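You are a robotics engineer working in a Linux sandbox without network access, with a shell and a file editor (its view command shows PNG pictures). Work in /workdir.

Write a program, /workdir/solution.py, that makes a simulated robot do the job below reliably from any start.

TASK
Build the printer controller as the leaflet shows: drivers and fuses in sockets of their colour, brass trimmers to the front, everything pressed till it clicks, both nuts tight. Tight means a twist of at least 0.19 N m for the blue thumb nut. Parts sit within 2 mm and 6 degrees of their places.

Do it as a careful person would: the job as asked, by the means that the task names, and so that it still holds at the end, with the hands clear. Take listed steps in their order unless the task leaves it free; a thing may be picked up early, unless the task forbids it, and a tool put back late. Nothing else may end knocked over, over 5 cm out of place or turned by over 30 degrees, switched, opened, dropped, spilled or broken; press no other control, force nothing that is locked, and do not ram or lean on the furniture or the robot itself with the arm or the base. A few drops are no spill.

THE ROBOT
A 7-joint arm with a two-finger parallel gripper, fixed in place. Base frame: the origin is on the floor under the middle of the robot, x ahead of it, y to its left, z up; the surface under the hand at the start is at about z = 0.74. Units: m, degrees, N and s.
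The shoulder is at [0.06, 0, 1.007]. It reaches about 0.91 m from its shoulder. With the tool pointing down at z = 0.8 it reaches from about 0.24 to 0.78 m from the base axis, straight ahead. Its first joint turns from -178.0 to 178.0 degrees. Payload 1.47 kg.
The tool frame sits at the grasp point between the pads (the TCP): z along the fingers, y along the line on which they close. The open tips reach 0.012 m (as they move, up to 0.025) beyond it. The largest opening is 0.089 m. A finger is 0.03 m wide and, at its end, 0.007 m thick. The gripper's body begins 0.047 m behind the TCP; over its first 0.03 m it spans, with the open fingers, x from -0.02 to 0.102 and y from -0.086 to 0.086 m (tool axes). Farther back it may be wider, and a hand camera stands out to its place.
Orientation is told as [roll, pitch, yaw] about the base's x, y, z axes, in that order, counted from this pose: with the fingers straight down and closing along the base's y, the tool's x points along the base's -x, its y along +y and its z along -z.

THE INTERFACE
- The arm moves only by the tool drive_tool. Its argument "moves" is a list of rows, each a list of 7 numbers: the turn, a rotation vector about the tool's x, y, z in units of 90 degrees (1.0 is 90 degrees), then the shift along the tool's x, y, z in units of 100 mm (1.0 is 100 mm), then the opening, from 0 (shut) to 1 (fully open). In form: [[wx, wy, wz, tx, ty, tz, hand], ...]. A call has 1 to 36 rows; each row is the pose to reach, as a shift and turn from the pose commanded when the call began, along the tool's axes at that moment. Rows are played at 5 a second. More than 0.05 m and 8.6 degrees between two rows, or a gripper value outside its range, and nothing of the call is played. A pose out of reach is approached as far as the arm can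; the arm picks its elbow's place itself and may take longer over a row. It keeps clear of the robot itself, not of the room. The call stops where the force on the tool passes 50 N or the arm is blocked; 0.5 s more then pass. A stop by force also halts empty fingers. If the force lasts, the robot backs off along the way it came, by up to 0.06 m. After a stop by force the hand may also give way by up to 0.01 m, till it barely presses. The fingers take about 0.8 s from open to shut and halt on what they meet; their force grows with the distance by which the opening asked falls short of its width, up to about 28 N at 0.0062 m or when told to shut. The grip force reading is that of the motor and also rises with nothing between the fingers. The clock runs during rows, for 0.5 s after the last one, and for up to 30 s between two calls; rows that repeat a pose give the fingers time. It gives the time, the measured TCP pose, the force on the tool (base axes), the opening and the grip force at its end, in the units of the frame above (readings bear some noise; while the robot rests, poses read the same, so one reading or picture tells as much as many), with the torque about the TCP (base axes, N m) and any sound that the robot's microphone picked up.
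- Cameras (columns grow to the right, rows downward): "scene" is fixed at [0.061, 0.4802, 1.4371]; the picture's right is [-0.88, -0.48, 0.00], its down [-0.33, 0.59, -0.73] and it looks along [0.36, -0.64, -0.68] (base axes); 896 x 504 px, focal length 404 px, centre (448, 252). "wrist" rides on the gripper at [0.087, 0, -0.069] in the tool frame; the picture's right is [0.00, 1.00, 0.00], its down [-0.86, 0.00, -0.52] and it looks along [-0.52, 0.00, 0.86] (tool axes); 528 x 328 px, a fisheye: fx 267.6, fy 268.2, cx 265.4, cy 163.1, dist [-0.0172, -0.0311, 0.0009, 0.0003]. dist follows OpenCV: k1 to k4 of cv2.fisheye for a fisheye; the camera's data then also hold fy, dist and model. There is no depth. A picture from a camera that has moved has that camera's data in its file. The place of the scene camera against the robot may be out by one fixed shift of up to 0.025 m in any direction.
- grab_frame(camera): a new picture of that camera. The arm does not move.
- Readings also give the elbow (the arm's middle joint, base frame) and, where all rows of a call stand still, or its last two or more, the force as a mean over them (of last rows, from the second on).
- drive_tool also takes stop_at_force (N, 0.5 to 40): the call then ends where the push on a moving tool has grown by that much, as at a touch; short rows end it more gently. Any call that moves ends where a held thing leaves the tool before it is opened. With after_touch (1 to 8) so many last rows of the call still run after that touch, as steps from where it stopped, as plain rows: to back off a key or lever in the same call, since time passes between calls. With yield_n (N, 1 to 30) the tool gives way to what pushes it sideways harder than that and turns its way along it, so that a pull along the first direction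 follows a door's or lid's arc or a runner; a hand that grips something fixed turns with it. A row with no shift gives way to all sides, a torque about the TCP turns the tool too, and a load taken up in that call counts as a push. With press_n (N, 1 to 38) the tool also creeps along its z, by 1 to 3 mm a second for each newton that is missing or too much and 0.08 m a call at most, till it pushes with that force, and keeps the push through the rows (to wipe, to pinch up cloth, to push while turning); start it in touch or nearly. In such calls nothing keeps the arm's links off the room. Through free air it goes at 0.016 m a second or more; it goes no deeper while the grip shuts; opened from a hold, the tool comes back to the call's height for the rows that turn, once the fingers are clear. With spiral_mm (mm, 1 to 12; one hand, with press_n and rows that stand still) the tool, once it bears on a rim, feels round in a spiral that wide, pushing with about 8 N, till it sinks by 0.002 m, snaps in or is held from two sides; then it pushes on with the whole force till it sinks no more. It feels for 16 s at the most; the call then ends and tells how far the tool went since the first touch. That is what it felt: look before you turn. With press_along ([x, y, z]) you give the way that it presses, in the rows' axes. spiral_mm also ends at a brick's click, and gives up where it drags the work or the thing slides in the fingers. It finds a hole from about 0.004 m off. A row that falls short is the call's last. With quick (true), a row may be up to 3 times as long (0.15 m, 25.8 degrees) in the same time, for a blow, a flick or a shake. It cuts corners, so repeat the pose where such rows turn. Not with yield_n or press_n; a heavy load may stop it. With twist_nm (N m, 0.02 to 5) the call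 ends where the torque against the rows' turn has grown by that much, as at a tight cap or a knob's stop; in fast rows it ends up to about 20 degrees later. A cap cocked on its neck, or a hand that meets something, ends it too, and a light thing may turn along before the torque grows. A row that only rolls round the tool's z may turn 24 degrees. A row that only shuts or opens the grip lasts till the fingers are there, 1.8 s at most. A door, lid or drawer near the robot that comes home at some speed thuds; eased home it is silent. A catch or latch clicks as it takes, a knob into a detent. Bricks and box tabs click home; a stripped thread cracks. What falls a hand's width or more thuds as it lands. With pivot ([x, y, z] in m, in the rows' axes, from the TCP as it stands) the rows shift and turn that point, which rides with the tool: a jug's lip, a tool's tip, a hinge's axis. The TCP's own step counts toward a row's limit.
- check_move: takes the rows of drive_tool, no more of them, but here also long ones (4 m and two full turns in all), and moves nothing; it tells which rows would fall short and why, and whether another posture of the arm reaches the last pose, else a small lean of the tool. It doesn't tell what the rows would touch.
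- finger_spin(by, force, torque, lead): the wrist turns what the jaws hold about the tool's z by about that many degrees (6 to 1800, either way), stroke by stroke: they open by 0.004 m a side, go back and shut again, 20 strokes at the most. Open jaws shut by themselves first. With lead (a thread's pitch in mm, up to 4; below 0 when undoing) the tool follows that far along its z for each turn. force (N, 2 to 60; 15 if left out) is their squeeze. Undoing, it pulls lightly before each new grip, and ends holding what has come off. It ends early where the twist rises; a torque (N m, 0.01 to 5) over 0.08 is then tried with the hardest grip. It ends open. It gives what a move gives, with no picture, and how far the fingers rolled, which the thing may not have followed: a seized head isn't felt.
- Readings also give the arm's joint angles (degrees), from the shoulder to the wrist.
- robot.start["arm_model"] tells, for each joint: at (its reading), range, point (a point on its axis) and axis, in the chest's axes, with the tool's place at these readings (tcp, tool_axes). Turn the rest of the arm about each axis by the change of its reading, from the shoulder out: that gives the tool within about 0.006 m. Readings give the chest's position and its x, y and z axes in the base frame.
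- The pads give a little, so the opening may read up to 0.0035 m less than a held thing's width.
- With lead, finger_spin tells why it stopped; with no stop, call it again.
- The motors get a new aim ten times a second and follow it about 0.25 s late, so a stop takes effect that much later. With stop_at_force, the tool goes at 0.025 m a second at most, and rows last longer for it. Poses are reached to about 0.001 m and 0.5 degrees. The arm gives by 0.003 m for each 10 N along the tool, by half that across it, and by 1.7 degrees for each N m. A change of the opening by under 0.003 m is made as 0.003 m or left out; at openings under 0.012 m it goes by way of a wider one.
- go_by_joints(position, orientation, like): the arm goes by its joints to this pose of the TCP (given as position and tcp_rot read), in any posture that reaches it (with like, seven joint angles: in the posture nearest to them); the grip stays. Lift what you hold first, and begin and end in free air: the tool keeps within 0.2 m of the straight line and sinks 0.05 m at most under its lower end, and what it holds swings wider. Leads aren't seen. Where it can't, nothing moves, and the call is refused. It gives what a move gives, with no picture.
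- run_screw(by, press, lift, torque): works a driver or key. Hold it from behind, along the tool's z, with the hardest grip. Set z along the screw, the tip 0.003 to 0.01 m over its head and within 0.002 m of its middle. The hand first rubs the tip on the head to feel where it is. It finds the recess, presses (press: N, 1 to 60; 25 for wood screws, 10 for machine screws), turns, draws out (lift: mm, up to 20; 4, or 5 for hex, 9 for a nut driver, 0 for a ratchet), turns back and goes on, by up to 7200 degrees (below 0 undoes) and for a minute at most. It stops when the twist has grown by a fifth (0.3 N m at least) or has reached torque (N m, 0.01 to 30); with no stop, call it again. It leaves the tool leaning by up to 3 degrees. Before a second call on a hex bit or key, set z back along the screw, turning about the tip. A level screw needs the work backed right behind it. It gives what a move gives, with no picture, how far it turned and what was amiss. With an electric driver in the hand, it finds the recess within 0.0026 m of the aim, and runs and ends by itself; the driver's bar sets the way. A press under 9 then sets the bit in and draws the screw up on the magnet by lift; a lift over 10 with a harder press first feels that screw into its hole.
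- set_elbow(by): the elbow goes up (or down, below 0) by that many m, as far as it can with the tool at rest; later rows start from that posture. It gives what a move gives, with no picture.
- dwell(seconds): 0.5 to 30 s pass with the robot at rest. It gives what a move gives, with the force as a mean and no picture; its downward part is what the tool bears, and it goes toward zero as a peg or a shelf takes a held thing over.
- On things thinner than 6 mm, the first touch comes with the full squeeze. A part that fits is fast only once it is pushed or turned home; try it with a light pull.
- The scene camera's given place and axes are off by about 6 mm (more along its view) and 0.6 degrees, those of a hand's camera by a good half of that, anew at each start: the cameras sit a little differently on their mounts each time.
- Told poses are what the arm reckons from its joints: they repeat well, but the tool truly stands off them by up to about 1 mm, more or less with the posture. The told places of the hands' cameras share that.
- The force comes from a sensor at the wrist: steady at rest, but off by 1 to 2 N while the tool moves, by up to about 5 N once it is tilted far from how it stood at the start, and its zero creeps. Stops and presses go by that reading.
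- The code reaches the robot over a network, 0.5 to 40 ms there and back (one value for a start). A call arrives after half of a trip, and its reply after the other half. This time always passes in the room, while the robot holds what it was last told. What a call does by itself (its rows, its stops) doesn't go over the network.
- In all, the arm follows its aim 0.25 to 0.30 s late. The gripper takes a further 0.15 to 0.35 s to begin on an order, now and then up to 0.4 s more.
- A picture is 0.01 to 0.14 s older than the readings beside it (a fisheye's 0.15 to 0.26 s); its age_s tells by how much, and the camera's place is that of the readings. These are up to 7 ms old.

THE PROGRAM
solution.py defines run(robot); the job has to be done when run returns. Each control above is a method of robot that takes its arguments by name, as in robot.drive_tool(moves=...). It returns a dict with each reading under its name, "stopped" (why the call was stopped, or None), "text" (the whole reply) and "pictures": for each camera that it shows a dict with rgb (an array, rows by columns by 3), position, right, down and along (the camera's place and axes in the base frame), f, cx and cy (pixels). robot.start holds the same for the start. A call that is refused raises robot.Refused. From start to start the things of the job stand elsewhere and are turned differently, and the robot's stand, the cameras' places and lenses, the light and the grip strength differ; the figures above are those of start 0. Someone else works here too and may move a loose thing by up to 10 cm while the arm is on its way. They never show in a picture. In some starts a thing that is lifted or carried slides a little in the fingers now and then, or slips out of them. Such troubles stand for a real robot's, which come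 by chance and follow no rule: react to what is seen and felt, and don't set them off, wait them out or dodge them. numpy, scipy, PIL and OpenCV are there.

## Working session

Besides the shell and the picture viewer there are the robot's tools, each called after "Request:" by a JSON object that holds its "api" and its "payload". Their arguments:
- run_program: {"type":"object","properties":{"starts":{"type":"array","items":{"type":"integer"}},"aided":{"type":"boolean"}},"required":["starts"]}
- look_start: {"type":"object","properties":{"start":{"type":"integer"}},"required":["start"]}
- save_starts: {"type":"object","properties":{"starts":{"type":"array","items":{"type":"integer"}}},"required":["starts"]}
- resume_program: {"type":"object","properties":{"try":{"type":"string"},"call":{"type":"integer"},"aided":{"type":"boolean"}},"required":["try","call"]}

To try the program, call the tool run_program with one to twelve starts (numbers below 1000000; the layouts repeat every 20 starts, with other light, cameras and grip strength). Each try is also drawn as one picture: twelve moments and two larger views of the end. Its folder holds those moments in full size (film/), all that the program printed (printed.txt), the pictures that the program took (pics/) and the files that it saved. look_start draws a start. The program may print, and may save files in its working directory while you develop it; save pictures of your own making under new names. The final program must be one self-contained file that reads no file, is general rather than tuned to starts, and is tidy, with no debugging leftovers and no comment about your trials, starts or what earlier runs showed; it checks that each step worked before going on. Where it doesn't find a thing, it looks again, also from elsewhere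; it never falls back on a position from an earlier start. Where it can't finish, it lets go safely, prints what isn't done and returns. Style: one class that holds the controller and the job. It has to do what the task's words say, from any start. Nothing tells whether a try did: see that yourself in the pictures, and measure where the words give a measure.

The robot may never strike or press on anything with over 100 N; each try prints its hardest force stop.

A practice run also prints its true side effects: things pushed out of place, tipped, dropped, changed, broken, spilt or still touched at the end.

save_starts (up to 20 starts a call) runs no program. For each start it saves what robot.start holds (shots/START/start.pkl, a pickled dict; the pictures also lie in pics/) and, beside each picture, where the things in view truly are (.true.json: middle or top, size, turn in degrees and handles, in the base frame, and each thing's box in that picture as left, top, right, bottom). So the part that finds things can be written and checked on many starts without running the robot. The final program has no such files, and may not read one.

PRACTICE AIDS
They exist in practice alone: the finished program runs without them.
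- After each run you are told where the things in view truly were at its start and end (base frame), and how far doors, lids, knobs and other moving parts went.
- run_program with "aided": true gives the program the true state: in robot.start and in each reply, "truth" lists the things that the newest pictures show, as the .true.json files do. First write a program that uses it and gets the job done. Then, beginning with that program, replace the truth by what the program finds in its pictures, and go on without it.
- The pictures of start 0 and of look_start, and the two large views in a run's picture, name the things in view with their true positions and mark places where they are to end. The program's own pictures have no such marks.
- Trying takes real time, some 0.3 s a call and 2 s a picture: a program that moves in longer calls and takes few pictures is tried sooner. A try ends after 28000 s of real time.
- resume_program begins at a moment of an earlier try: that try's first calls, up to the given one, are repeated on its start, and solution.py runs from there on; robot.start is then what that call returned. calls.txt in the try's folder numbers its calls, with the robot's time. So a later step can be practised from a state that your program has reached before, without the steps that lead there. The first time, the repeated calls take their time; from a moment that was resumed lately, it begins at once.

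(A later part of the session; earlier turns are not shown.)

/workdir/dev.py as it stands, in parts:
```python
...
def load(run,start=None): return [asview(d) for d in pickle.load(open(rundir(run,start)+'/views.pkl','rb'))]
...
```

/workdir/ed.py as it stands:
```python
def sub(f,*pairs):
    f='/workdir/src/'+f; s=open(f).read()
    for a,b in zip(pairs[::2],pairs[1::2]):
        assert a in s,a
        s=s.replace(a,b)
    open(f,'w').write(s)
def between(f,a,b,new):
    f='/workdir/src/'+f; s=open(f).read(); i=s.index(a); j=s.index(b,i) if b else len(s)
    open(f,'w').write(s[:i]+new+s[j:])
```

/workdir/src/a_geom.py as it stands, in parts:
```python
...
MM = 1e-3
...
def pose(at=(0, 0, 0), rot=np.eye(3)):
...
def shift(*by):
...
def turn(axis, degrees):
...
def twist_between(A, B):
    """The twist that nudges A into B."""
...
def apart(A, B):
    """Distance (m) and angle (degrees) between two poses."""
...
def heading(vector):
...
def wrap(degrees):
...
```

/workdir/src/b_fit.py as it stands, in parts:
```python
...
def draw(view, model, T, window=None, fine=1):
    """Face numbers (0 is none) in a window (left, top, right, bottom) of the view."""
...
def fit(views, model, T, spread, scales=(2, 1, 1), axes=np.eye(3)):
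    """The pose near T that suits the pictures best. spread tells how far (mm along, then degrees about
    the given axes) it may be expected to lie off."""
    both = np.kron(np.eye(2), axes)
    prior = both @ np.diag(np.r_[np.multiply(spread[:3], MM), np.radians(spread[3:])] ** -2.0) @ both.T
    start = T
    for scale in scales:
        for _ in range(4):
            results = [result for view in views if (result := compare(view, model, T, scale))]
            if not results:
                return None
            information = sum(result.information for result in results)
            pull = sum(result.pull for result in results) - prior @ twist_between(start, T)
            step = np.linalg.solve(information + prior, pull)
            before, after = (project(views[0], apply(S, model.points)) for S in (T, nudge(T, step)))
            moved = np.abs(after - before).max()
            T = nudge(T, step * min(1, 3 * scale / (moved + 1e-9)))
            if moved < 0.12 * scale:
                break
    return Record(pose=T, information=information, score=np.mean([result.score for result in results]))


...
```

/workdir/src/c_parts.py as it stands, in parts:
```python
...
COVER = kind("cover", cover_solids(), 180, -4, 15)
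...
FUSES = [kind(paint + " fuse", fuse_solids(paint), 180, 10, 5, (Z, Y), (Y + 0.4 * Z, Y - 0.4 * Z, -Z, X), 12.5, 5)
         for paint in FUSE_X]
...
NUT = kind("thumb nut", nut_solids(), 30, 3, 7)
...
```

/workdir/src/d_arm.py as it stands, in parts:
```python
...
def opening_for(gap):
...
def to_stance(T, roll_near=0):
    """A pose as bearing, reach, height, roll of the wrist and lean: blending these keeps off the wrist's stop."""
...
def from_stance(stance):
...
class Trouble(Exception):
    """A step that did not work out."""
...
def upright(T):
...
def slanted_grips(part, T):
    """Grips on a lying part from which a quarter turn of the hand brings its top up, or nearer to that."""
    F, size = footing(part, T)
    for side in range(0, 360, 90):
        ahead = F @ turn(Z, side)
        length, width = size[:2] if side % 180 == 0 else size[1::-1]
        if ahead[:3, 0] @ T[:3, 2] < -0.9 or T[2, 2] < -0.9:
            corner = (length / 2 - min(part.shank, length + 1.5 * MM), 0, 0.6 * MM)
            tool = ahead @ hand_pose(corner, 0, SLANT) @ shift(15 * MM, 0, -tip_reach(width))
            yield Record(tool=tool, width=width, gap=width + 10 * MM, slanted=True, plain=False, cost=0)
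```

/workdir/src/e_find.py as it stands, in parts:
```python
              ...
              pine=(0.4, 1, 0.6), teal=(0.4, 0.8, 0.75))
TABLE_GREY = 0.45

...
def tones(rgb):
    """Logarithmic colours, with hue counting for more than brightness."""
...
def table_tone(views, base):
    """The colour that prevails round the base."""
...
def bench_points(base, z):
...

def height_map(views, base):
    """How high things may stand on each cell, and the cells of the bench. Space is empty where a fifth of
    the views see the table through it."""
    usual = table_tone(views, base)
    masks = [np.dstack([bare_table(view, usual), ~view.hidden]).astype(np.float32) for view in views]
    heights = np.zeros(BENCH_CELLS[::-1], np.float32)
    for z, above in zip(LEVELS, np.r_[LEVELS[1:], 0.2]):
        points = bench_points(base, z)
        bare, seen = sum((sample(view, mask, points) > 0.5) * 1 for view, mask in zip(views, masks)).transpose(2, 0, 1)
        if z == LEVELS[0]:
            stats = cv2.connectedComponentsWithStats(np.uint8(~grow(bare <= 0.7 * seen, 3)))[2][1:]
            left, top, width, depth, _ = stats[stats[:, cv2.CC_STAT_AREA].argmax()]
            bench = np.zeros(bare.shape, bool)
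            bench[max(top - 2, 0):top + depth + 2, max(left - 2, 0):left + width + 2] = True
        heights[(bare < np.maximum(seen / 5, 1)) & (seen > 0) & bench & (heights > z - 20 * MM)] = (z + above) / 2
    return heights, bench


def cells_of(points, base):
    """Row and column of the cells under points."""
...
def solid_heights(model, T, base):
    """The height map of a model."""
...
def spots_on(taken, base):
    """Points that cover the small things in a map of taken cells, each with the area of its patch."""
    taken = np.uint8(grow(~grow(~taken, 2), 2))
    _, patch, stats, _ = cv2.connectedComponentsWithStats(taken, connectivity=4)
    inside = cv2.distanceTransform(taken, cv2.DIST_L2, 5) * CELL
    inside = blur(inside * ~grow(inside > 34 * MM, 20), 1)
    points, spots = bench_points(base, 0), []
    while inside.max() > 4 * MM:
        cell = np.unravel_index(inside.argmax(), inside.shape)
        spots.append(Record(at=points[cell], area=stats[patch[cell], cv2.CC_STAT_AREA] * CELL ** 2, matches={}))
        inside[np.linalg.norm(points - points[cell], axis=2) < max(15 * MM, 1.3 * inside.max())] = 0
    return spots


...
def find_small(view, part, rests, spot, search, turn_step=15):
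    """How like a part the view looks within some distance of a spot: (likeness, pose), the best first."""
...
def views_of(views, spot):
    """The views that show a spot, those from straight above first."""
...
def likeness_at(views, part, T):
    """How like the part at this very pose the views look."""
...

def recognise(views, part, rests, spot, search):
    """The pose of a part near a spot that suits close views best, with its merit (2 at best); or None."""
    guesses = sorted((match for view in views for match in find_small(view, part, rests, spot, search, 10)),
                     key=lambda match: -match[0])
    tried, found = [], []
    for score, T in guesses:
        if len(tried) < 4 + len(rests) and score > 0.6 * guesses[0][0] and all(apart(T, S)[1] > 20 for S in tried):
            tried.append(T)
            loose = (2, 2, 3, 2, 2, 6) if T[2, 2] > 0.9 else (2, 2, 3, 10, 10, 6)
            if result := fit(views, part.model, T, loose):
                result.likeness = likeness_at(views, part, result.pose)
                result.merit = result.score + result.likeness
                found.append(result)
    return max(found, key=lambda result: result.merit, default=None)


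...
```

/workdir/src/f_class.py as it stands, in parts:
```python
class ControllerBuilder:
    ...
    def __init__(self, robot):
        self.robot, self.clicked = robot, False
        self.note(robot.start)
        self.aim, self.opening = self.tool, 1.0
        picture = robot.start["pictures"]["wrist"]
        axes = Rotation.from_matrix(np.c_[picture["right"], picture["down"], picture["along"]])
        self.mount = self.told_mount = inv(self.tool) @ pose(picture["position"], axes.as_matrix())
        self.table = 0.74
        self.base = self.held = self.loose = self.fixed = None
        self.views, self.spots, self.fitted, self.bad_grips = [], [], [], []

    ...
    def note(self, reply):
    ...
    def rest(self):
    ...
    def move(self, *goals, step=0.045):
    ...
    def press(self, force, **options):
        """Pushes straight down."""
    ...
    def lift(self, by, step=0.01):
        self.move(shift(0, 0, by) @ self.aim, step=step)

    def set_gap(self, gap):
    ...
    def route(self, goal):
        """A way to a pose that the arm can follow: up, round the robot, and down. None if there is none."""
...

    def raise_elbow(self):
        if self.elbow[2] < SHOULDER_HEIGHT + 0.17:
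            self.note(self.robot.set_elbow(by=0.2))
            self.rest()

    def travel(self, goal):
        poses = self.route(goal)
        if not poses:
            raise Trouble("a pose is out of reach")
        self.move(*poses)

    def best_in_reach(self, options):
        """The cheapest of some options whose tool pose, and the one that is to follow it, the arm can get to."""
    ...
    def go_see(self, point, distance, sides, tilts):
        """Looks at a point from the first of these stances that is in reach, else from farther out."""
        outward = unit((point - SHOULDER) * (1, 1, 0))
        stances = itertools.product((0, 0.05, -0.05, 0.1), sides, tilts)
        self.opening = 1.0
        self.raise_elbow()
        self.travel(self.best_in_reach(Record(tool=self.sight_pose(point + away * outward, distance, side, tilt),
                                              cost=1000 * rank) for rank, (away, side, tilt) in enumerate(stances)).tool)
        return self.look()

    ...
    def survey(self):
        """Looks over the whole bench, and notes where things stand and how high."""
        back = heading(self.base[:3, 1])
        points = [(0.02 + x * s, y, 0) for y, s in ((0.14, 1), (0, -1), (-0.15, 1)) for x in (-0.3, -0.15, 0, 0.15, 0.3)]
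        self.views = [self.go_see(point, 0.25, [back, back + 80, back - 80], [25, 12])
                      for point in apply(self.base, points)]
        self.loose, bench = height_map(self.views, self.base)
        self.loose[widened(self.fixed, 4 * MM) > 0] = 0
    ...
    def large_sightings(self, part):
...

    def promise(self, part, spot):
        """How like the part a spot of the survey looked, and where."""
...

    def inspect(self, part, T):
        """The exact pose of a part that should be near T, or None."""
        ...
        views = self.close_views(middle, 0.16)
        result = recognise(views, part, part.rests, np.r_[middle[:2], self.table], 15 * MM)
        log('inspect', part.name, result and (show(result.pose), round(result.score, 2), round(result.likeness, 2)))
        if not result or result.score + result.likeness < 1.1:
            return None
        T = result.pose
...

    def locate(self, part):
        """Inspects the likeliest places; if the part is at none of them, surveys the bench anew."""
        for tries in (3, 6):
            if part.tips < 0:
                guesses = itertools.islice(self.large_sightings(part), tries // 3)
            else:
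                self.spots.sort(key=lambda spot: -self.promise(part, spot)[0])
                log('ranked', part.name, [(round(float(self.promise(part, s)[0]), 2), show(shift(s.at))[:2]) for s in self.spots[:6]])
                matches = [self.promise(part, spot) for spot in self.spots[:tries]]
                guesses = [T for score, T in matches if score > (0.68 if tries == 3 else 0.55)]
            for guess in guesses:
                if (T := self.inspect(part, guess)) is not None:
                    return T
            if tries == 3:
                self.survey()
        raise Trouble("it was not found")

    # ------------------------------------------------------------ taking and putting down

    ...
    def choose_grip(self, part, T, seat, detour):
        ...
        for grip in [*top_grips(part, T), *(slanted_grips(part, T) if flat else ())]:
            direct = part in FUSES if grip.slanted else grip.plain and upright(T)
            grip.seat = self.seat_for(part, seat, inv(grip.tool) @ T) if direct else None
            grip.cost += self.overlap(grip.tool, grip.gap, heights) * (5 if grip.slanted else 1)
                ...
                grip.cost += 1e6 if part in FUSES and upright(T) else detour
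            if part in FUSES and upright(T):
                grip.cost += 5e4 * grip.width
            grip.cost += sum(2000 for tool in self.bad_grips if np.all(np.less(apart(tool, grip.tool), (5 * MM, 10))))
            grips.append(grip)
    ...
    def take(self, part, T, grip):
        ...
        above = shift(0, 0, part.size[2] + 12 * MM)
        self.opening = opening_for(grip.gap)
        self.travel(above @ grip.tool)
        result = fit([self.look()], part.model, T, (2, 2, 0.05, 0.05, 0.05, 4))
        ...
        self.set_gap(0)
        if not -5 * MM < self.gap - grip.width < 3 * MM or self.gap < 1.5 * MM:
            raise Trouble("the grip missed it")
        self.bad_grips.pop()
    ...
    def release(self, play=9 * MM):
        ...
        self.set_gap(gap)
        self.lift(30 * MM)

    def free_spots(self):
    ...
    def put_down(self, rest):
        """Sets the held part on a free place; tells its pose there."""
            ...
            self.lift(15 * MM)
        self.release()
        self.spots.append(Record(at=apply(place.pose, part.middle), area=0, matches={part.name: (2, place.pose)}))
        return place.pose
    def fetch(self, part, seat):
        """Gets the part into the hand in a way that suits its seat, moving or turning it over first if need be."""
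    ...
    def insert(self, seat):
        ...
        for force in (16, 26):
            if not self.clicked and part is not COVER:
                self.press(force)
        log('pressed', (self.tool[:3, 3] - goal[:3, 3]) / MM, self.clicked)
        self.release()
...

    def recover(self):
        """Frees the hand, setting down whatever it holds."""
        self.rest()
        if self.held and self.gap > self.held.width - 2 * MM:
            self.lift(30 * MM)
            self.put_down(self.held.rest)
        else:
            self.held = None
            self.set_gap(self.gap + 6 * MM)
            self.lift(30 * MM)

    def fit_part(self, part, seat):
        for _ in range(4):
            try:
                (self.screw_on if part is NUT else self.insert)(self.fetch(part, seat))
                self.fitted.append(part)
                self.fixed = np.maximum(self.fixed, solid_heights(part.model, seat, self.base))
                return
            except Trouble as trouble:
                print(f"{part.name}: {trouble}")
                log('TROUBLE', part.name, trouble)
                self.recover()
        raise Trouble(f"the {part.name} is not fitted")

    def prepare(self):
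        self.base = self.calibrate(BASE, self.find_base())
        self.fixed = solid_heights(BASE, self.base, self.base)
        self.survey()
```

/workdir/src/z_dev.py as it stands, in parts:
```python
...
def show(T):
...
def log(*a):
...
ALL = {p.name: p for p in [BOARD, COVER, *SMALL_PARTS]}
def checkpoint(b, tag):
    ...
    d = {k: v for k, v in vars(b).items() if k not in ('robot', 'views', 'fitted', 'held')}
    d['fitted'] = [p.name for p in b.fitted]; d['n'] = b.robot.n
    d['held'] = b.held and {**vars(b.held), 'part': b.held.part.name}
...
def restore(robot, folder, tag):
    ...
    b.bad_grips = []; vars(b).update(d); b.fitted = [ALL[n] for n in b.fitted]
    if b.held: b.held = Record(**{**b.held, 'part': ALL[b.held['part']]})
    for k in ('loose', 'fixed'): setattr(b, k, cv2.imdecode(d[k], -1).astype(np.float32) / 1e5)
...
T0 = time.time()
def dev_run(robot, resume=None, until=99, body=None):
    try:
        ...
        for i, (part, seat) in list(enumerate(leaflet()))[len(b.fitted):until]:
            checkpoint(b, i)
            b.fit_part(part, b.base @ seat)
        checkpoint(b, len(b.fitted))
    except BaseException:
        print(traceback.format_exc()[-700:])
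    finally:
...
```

View /workdir/v/a.png

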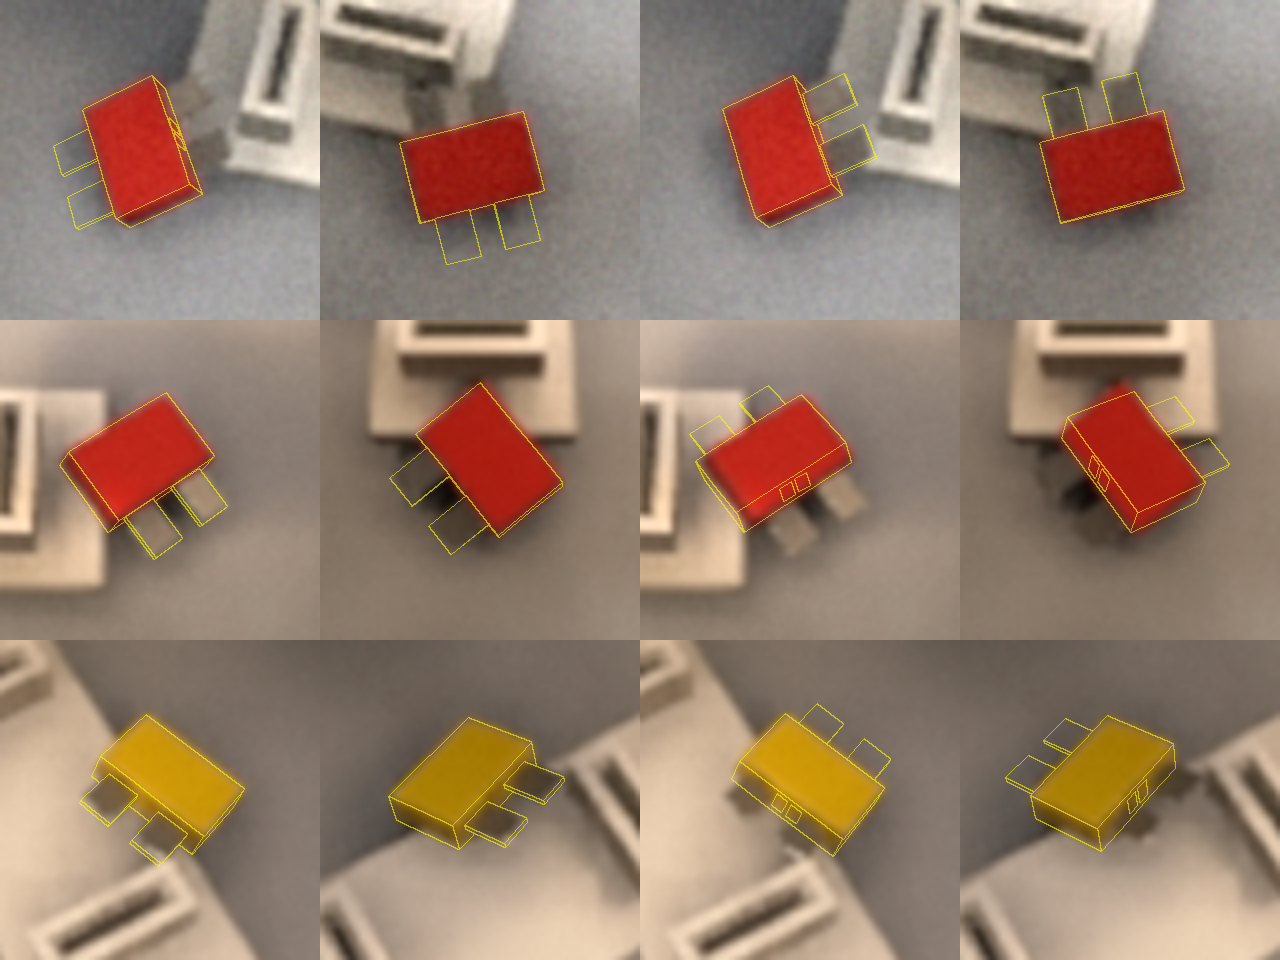

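```bash
cd /workdir; cat > t.py <<'E'
from ed import *
sub('b_fit.py','score=np.mean([result.score for result in results]))','''score=np.mean([result.score for result in results]),
                  gain=sum(result.gain for result in results))''')
sub('e_find.py','TABLE_GREY = 0.45','HUES = dict(red=-8, yellow=-80, green=-132, blue=108, purple=55)\nTABLE_GREY = 0.45')
between('e_find.py','def recognise(',None,'''def has_its_colour(views, part, T, usual):
    """Whether the part's main paint shows where it should, judged against the table's usual tone."""
    own = [shade for (paint, _), shade in part.model.shades.items() if paint == part.paint]
    pixels = np.concatenate([tones(view.rgb)[np.isin(part.model.shade[draw(view, part.model, T)], own) & ~view.hidden]
                             for view in views])
    if not len(pixels):
        return False
    red, green, blue = np.median(pixels, axis=0) - usual
    strength, hue = np.hypot(red - green, blue - green), heading((red - green, blue - green))
    return strength > 0.3 and abs(wrap(hue - HUES[part.paint])) < 22 if part.paint in HUES else strength < 0.55


def recognise(views, part, rests, spot, search):
    """The pose of a part near a spot that suits close views best, with its fit and likeness; or None."""
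    guesses = [sorted((match for view in views for match in find_small(view, part, [rest], spot, search, 10)),
                      key=lambda match: -match[0]) for rest in rests]
    best, found = max(matches[0][0] for matches in guesses), []
    for matches in guesses:
        tried = []
        for score, T in matches:
            if score > 0.65 * best and all(apart(T, S)[1] > 40 for S in tried) and len(tried) < 4:
                tried.append(T)
                loose = (2, 2, 3, 2, 2, 6) if T[2, 2] > 0.9 else (2, 2, 3, 10, 10, 6)
                if result := fit(views, part.model, T, loose):
                    result.likeness = likeness_at(views, part, result.pose)
                    found.append(result)
    if not found:
        return None
    first = max(found, key=lambda result: result.score + result.likeness)
    rivals = [result for result in found if result.score + result.likeness > first.score + first.likeness - 0.25]
    return max(rivals, key=lambda result: result.gain / abs(first.gain) + result.likeness)
''')
f='f_class.py'
sub(f,'''self.views, self.spots, self.fitted, self.bad_grips = [], [], [], []''',
'''self.views, self.spots, self.fitted, self.bad_grips, self.bad_guesses = [], [], [], [], []
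        self.upset = set(FUSES)''',
'self.base = self.held = self.loose = self.fixed = None','self.base = self.held = self.loose = self.fixed = self.usual = None',
'''        self.raise_elbow()
        self.travel(self.best''','''        self.mend_posture()
        self.travel(self.best''',
'''            self.raise_elbow()
''','''            self.mend_posture()
''',
'''        self.loose, bench = height_map(self.views, self.base)''','''        self.usual = table_tone(self.views, self.base)
        self.loose, bench = height_map(self.views, self.base, self.usual)''',
'''        result = recognise(views, part, part.rests, np.r_[middle[:2], self.table], 15 * MM)
        log('inspect', part.name, result and (show(result.pose), round(result.score, 2), round(result.likeness, 2)))
        if not result or result.score + result.likeness < 1.1:
''','''        result = recognise(views, part, self.rests_of(part), np.r_[middle[:2], self.table], 18 * MM)
        log('inspect', part.name, result and (show(result.pose), round(result.score, 2), round(result.likeness, 2), bool(has_its_colour(views, part, result.pose, self.usual))))
        if not result or result.score + result.likeness < 1.1 or not has_its_colour(views, part, result.pose, self.usual):
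''',
'''        self.move(shift(0, 0, by) @ self.aim, step=step)''','''        self.move(shift(0, 0, by) @ self.aim, step=step)''',
'''        self.opening = opening_for(grip.gap)
        self.travel(above''','''        self.mend_posture()
        self.opening = opening_for(grip.gap)
        self.travel(above''',
'''        if not -5 * MM < self.gap - grip.width < 3 * MM or self.gap < 1.5 * MM:
''','''        least = grip.width - 3 * MM if upright(T) or grip.slanted else 3 * MM
        if not least < self.gap < grip.width + 3 * MM:
''',
'''            direct = part in FUSES if grip.slanted else grip.plain and upright(T)
''','''            across = abs(grip.tool[:3, 1] @ T[:3, 0]) > 0.7
            direct = part in FUSES and across if grip.slanted else grip.plain and upright(T)
''',
'''            if part in FUSES and upright(T):
                grip.cost += 5e4 * grip.width
''','''            if part in FUSES and across == upright(T):
                grip.cost += 700
''',
'''            if not self.clicked and part is not COVER:
                self.press(force)
''','''            if not self.clicked and part is not COVER and self.tool[2, 3] > goal[2, 3] - 1.5 * MM:
                self.press(force)
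''',
'''        self.release()
        if not self.clicked''','''        self.press(3)
        self.release()
        if not self.clicked''',
'''        self.lift(30 * MM)
        if not self.clicked:''','''        self.press(3)
        self.lift(30 * MM)
        if not self.clicked:''')
sub('e_find.py','def height_map(views, base):','def height_map(views, base, usual):','    usual = table_tone(views, base)\n','')
sub('d_arm.py','''slanted=True, plain=False, cost=0)''','''slanted=True, plain=False,
                         cost=20 * length / MM * (T[2, 2] < -0.9))''')
between(f,'    def raise_elbow','    def travel','''    def mend_posture(self, always=False):
        """The elbow wanders off as the hand moves about; this brings it back over the line from shoulder to hand."""
        if abs(self.joints[2]) > 65 or always:
            angle, _, _, roll, *_ = to_stance(self.aim)
            roll = np.clip(roll, -120, 120)
            goal = from_stance((angle, 0.42, self.table + 0.22, roll, 0, 0))
            self.move(*self.route(goal) or [shift(0, 0, 0.1) @ self.aim])
            log('mend', np.round(self.joints))
            self.note(self.robot.go_by_joints(position=goal[:3, 3].tolist(), like=[angle, -15, 0, 130, 0, 60, -roll],
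                                              orientation=[0, 0, wrap(angle + roll + 180)]))
            log('mended', np.round(self.joints), apart(self.tool, goal))
            self.rest()

''')
sub(f,'''        poses = self.route(goal)
        if not poses:
''','''        poses = self.route(goal)
        if not poses:
            self.mend_posture(always=True)
            poses = self.route(goal)
        if not poses:
''')
between(f,'    def promise(','    def inspect','''    def rests_of(self, part):
        return part.rests + part.falls if part in self.upset else part.rests

    def promise(self, part, spot):
        """How like the part a spot of the survey looked, and where; each vain visit counts against it."""
        if part not in spot.matches:
            matches = [find_small(view, part, self.rests_of(part), spot.at, spot.search, 30)[0]
                       for view in views_of(self.views, spot.at)[:2]] or [(0, shift(spot.at))]
            alone = spot.area < (3.4 * part.radius) ** 2 and self.loose[cells_of(spot.at, self.base)] < 50 * MM
            spot.matches[part] = np.mean([score for score, _ in matches]) + 0.15 * alone, matches[0][1]
        score, T = spot.matches[part]
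        visits = sum(tried is part and apart(T, S)[0] < 15 * MM for tried, S in self.bad_guesses)
        return score - 0.2 * visits, T

    def guesses(self, part, count, least):
        if part.tips < 0:
            yield from itertools.islice(self.large_sightings(part), 2)
            return
        for _ in range(count):
            score, T = max((self.promise(part, spot) for spot in self.spots), key=lambda match: match[0],
                           default=(0, None))
            log('ranked', part.name, round(float(score), 2), T is not None and show(T)[:2])
            if score > least:
                yield T

''')
between(f,'    def locate(','    # ------------------------------------------------------------ taking','''    def locate(self, part):
        """Inspects the likeliest places. If the part is at none of them, surveys the bench anew, and in the end
        searches those pictures all over."""
        for stage, (count, least) in enumerate(((3, 0.68), (4, 0.6), (8, 0.45))):
            if stage == 1:
                self.survey()
            if stage == 2:
                self.spots += [Record(at=point, area=1, search=20 * MM, matches={})
                               for point in bench_points(self.base, 0)[45:300:15, 15:400:15].reshape(-1, 3)]
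            for guess in self.guesses(part, count, least):
                if (T := self.inspect(part, guess)) is not None:
                    return T
                self.bad_guesses.append((part, guess))
        raise Trouble("it was not found")

''')
sub('e_find.py','CELL ** 2, matches={}))','CELL ** 2,\n                            search=8 * MM, matches={}))')
sub(f,'area=0, matches={part.name: (2, place.pose)}))','area=0, search=8 * MM,\n                                 matches={part: (1.2, place.pose)}))')
between(f,'    def recover(','    def prepare','''    def recover(self):
        """Frees the hand, setting down whatever it still holds loose."""
        self.rest()
        if self.held and not self.clicked and self.gap > self.held.width - 2 * MM:
            self.lift(30 * MM)
            self.put_down(self.held.rest)
        else:
            self.held = None
            self.set_gap(self.gap + 6 * MM)
            self.lift(30 * MM)

    def fit_part(self, part, seat):
        for _ in range(6):
            self.clicked = False
            try:
                (self.screw_on if part is NUT else self.insert)(self.fetch(part, seat))
            except (Trouble, self.robot.Refused) as trouble:
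                print(f"{part.name}: {trouble}")
                log('TROUBLE', part.name, trouble)
                self.upset.add(part)
                self.recover()
                if not self.clicked:
                    continue
            self.fitted.append(part)
            self.fixed = np.maximum(self.fixed, solid_heights(part.model, seat, self.base))
            return
        raise Trouble(f"the {part.name} is not fitted")

''')
sub('z_dev.py',"""    d['fitted'] = [p.name""","""    d['upset'] = [p.name for p in b.upset]; d['bad_guesses'] = [(p.name, T) for p, T in b.bad_guesses]
    d['spots'] = [Record(**{**vars(s), 'matches': {p.name: m for p, m in s.matches.items()}}) for s in b.spots]
    d['fitted'] = [p.name""",
"""    if b.held: b.held = Record(**{**b.held""","""    b.upset = {ALL[n] for n in d.get('upset', [f.name for f in FUSES])}; b.bad_guesses = [(ALL[n], T) for n, T in d.get('bad_guesses', [])]
    b.usual = table_tone(b.views, b.base)
    for s in b.spots: s.matches = {ALL[n]: m for n, m in s.matches.items()}; s.search = getattr(s, 'search', 8 * MM)
    if b.held: b.held = Record(**{**b.held""",
"""def dev_run(robot, resume=None, until=99, body=None):""","""def dev_run(robot, resume=None, until=99, body=None, only=None):""",
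"""            checkpoint(b, i)
""","""            if only and i not in only: continue
            checkpoint(b, i)
""",
"""        print(traceback.format_exc()[-700:])""","""        print(traceback.format_exc()[-400:] if not isinstance(sys.exc_info()[1], Trouble) else sys.exc_info()[1]); log('END', traceback.format_exc())""")
E
python3 t.py; cat > t.py <<'E'
from dev import *
for run,st,k,name,p in (('019',4,31,'red fuse',(207,628,740)),('019',11,15,'red fuse',(495,181,740)),('019',11,20,'yellow fuse',(446,164,740)),('019',11,21,'yellow fuse',(446,158,740)),('019',4,32,'red fuse',(455,271,740)),('013',0,17,'yellow fuse',(381,180,740)),('013',0,9,'blue driver',(279,-130,740)),('013',0,11,'heat sink',(574,-206,740))):
    vs=[v for v in load(run,st) if 'close_views<inspect' in v.name][2*k:2*k+2]; part=ALL[name]; p=np.array(p)*MM; t=time.time()
    r=recognise(vs,part,part.rests+part.falls,p,18*MM); print(name,show(r.pose),round(r.score,2),round(r.likeness,2),round(time.time()-t,1))
# posture reset deviation
am=pickle.load(open('shots/0/start.pkl','rb'))['arm_model']
def fk(q):
    T=np.eye(4)
    for a,pt,ax,qq in zip(am['at'],am['point'],am['axis'],q): T=T@shift(pt)@turn(np.array(ax),qq-a)@shift(-np.array(pt))
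    return shift(0,0,1.007)@T@pose(am['tcp'],np.array(am['tool_axes']).T)
def ik(T,q0,w=1e-3):
    q0=np.array(q0,float); return least_squares(lambda q:np.r_[twist_between(fk(q),T)*[100,100,100,30,30,30],(q-q0)*w],q0).x
for q3 in (-70,-110,-150,150):
    goal=from_stance((30,0.42,0.96,0,0,0)); a=ik(goal,[30-q3,-15,q3,130,0,60,0]); b=ik(goal,[30,-15,0,130,0,60,0])
    d=np.array([twist_between(goal,fk(a+(b-a)*s))[:3] for s in np.linspace(0,1,21)])
    print(np.round(a),np.round(b),np.round(d.min(0)*1000),np.round(d.max(0)*1000))
E
python3 t.py
```

```text
red fuse [205.9, 617.6, 749.6, 112.0, -2.7, 165.4] 0.53 0.93 3.4
red fuse [500.1, 173.1, 742.2, 77.0, -13.3, -139.5] 0.46 0.88 3.4
yellow fuse [441.5, 172.5, 750.0, 109.8, -9.1, 22.5] 0.56 0.82 3.5
yellow fuse [446.4, 157.8, 759.4, 178.2, 2.4, 19.0] 0.5 0.87 3.2
red fuse [448.9, 271.2, 742.4, 87.7, 1.0, 91.1] 0.84 0.91 3.5
yellow fuse [381.3, 180.2, 745.7, -0.9, -0.1, 90.7] 0.52 0.87 3.1
blue driver [279.0, -130.2, 740.3, -0.7, -0.5, -49.1] 0.79 0.87 2.4
heat sink [573.9, -206.1, 740.1, 0.1, -0.6, 21.0] 0.78 0.69 1.8
[ 93. -18. -58. 127. -17.  63.  13.] [ 30.  -9.   0. 128.  -0.  61.   0.] [-0. -2. -0.] [ 1.  0. 19.]
[ 151.   16. -125.  127.   15.   63.  -12.] [ 30.  -9.   0. 128.  -0.  61.   0.] [-16. -10. -76.] [ 0.  2. -0.]
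[ 181.   10. -153.  128.    5.   61.   -4.] [ 30.  -9.   0. 128.  -0.  61.   0.] [-12.  -8. -65.] [ 0.  2. -0.]
[-121.   10.  153.  128.   -5.   61.    4.] [ 30.  -9.   0. 128.  -0.  61.   0.] [-11. -10. -65.] [ 0.  1. -0.]
```

```bash
cd /workdir && ls && wc -l src/*
```

```text
__pycache__
base.py
cal3.pkl
dev.py
dev0.py
dims.py
ed.py
lg
mk.sh
old
pics
runs
shots
solution.py
src
start0
t.py
t2.py
v
vw.py
x1.py
  122 src/a_geom.py
  249 src/b_fit.py
  156 src/c_parts.py
  144 src/d_arm.py
  211 src/e_find.py
  562 src/f_class.py
   94 src/z_dev.py
 1538 total
```

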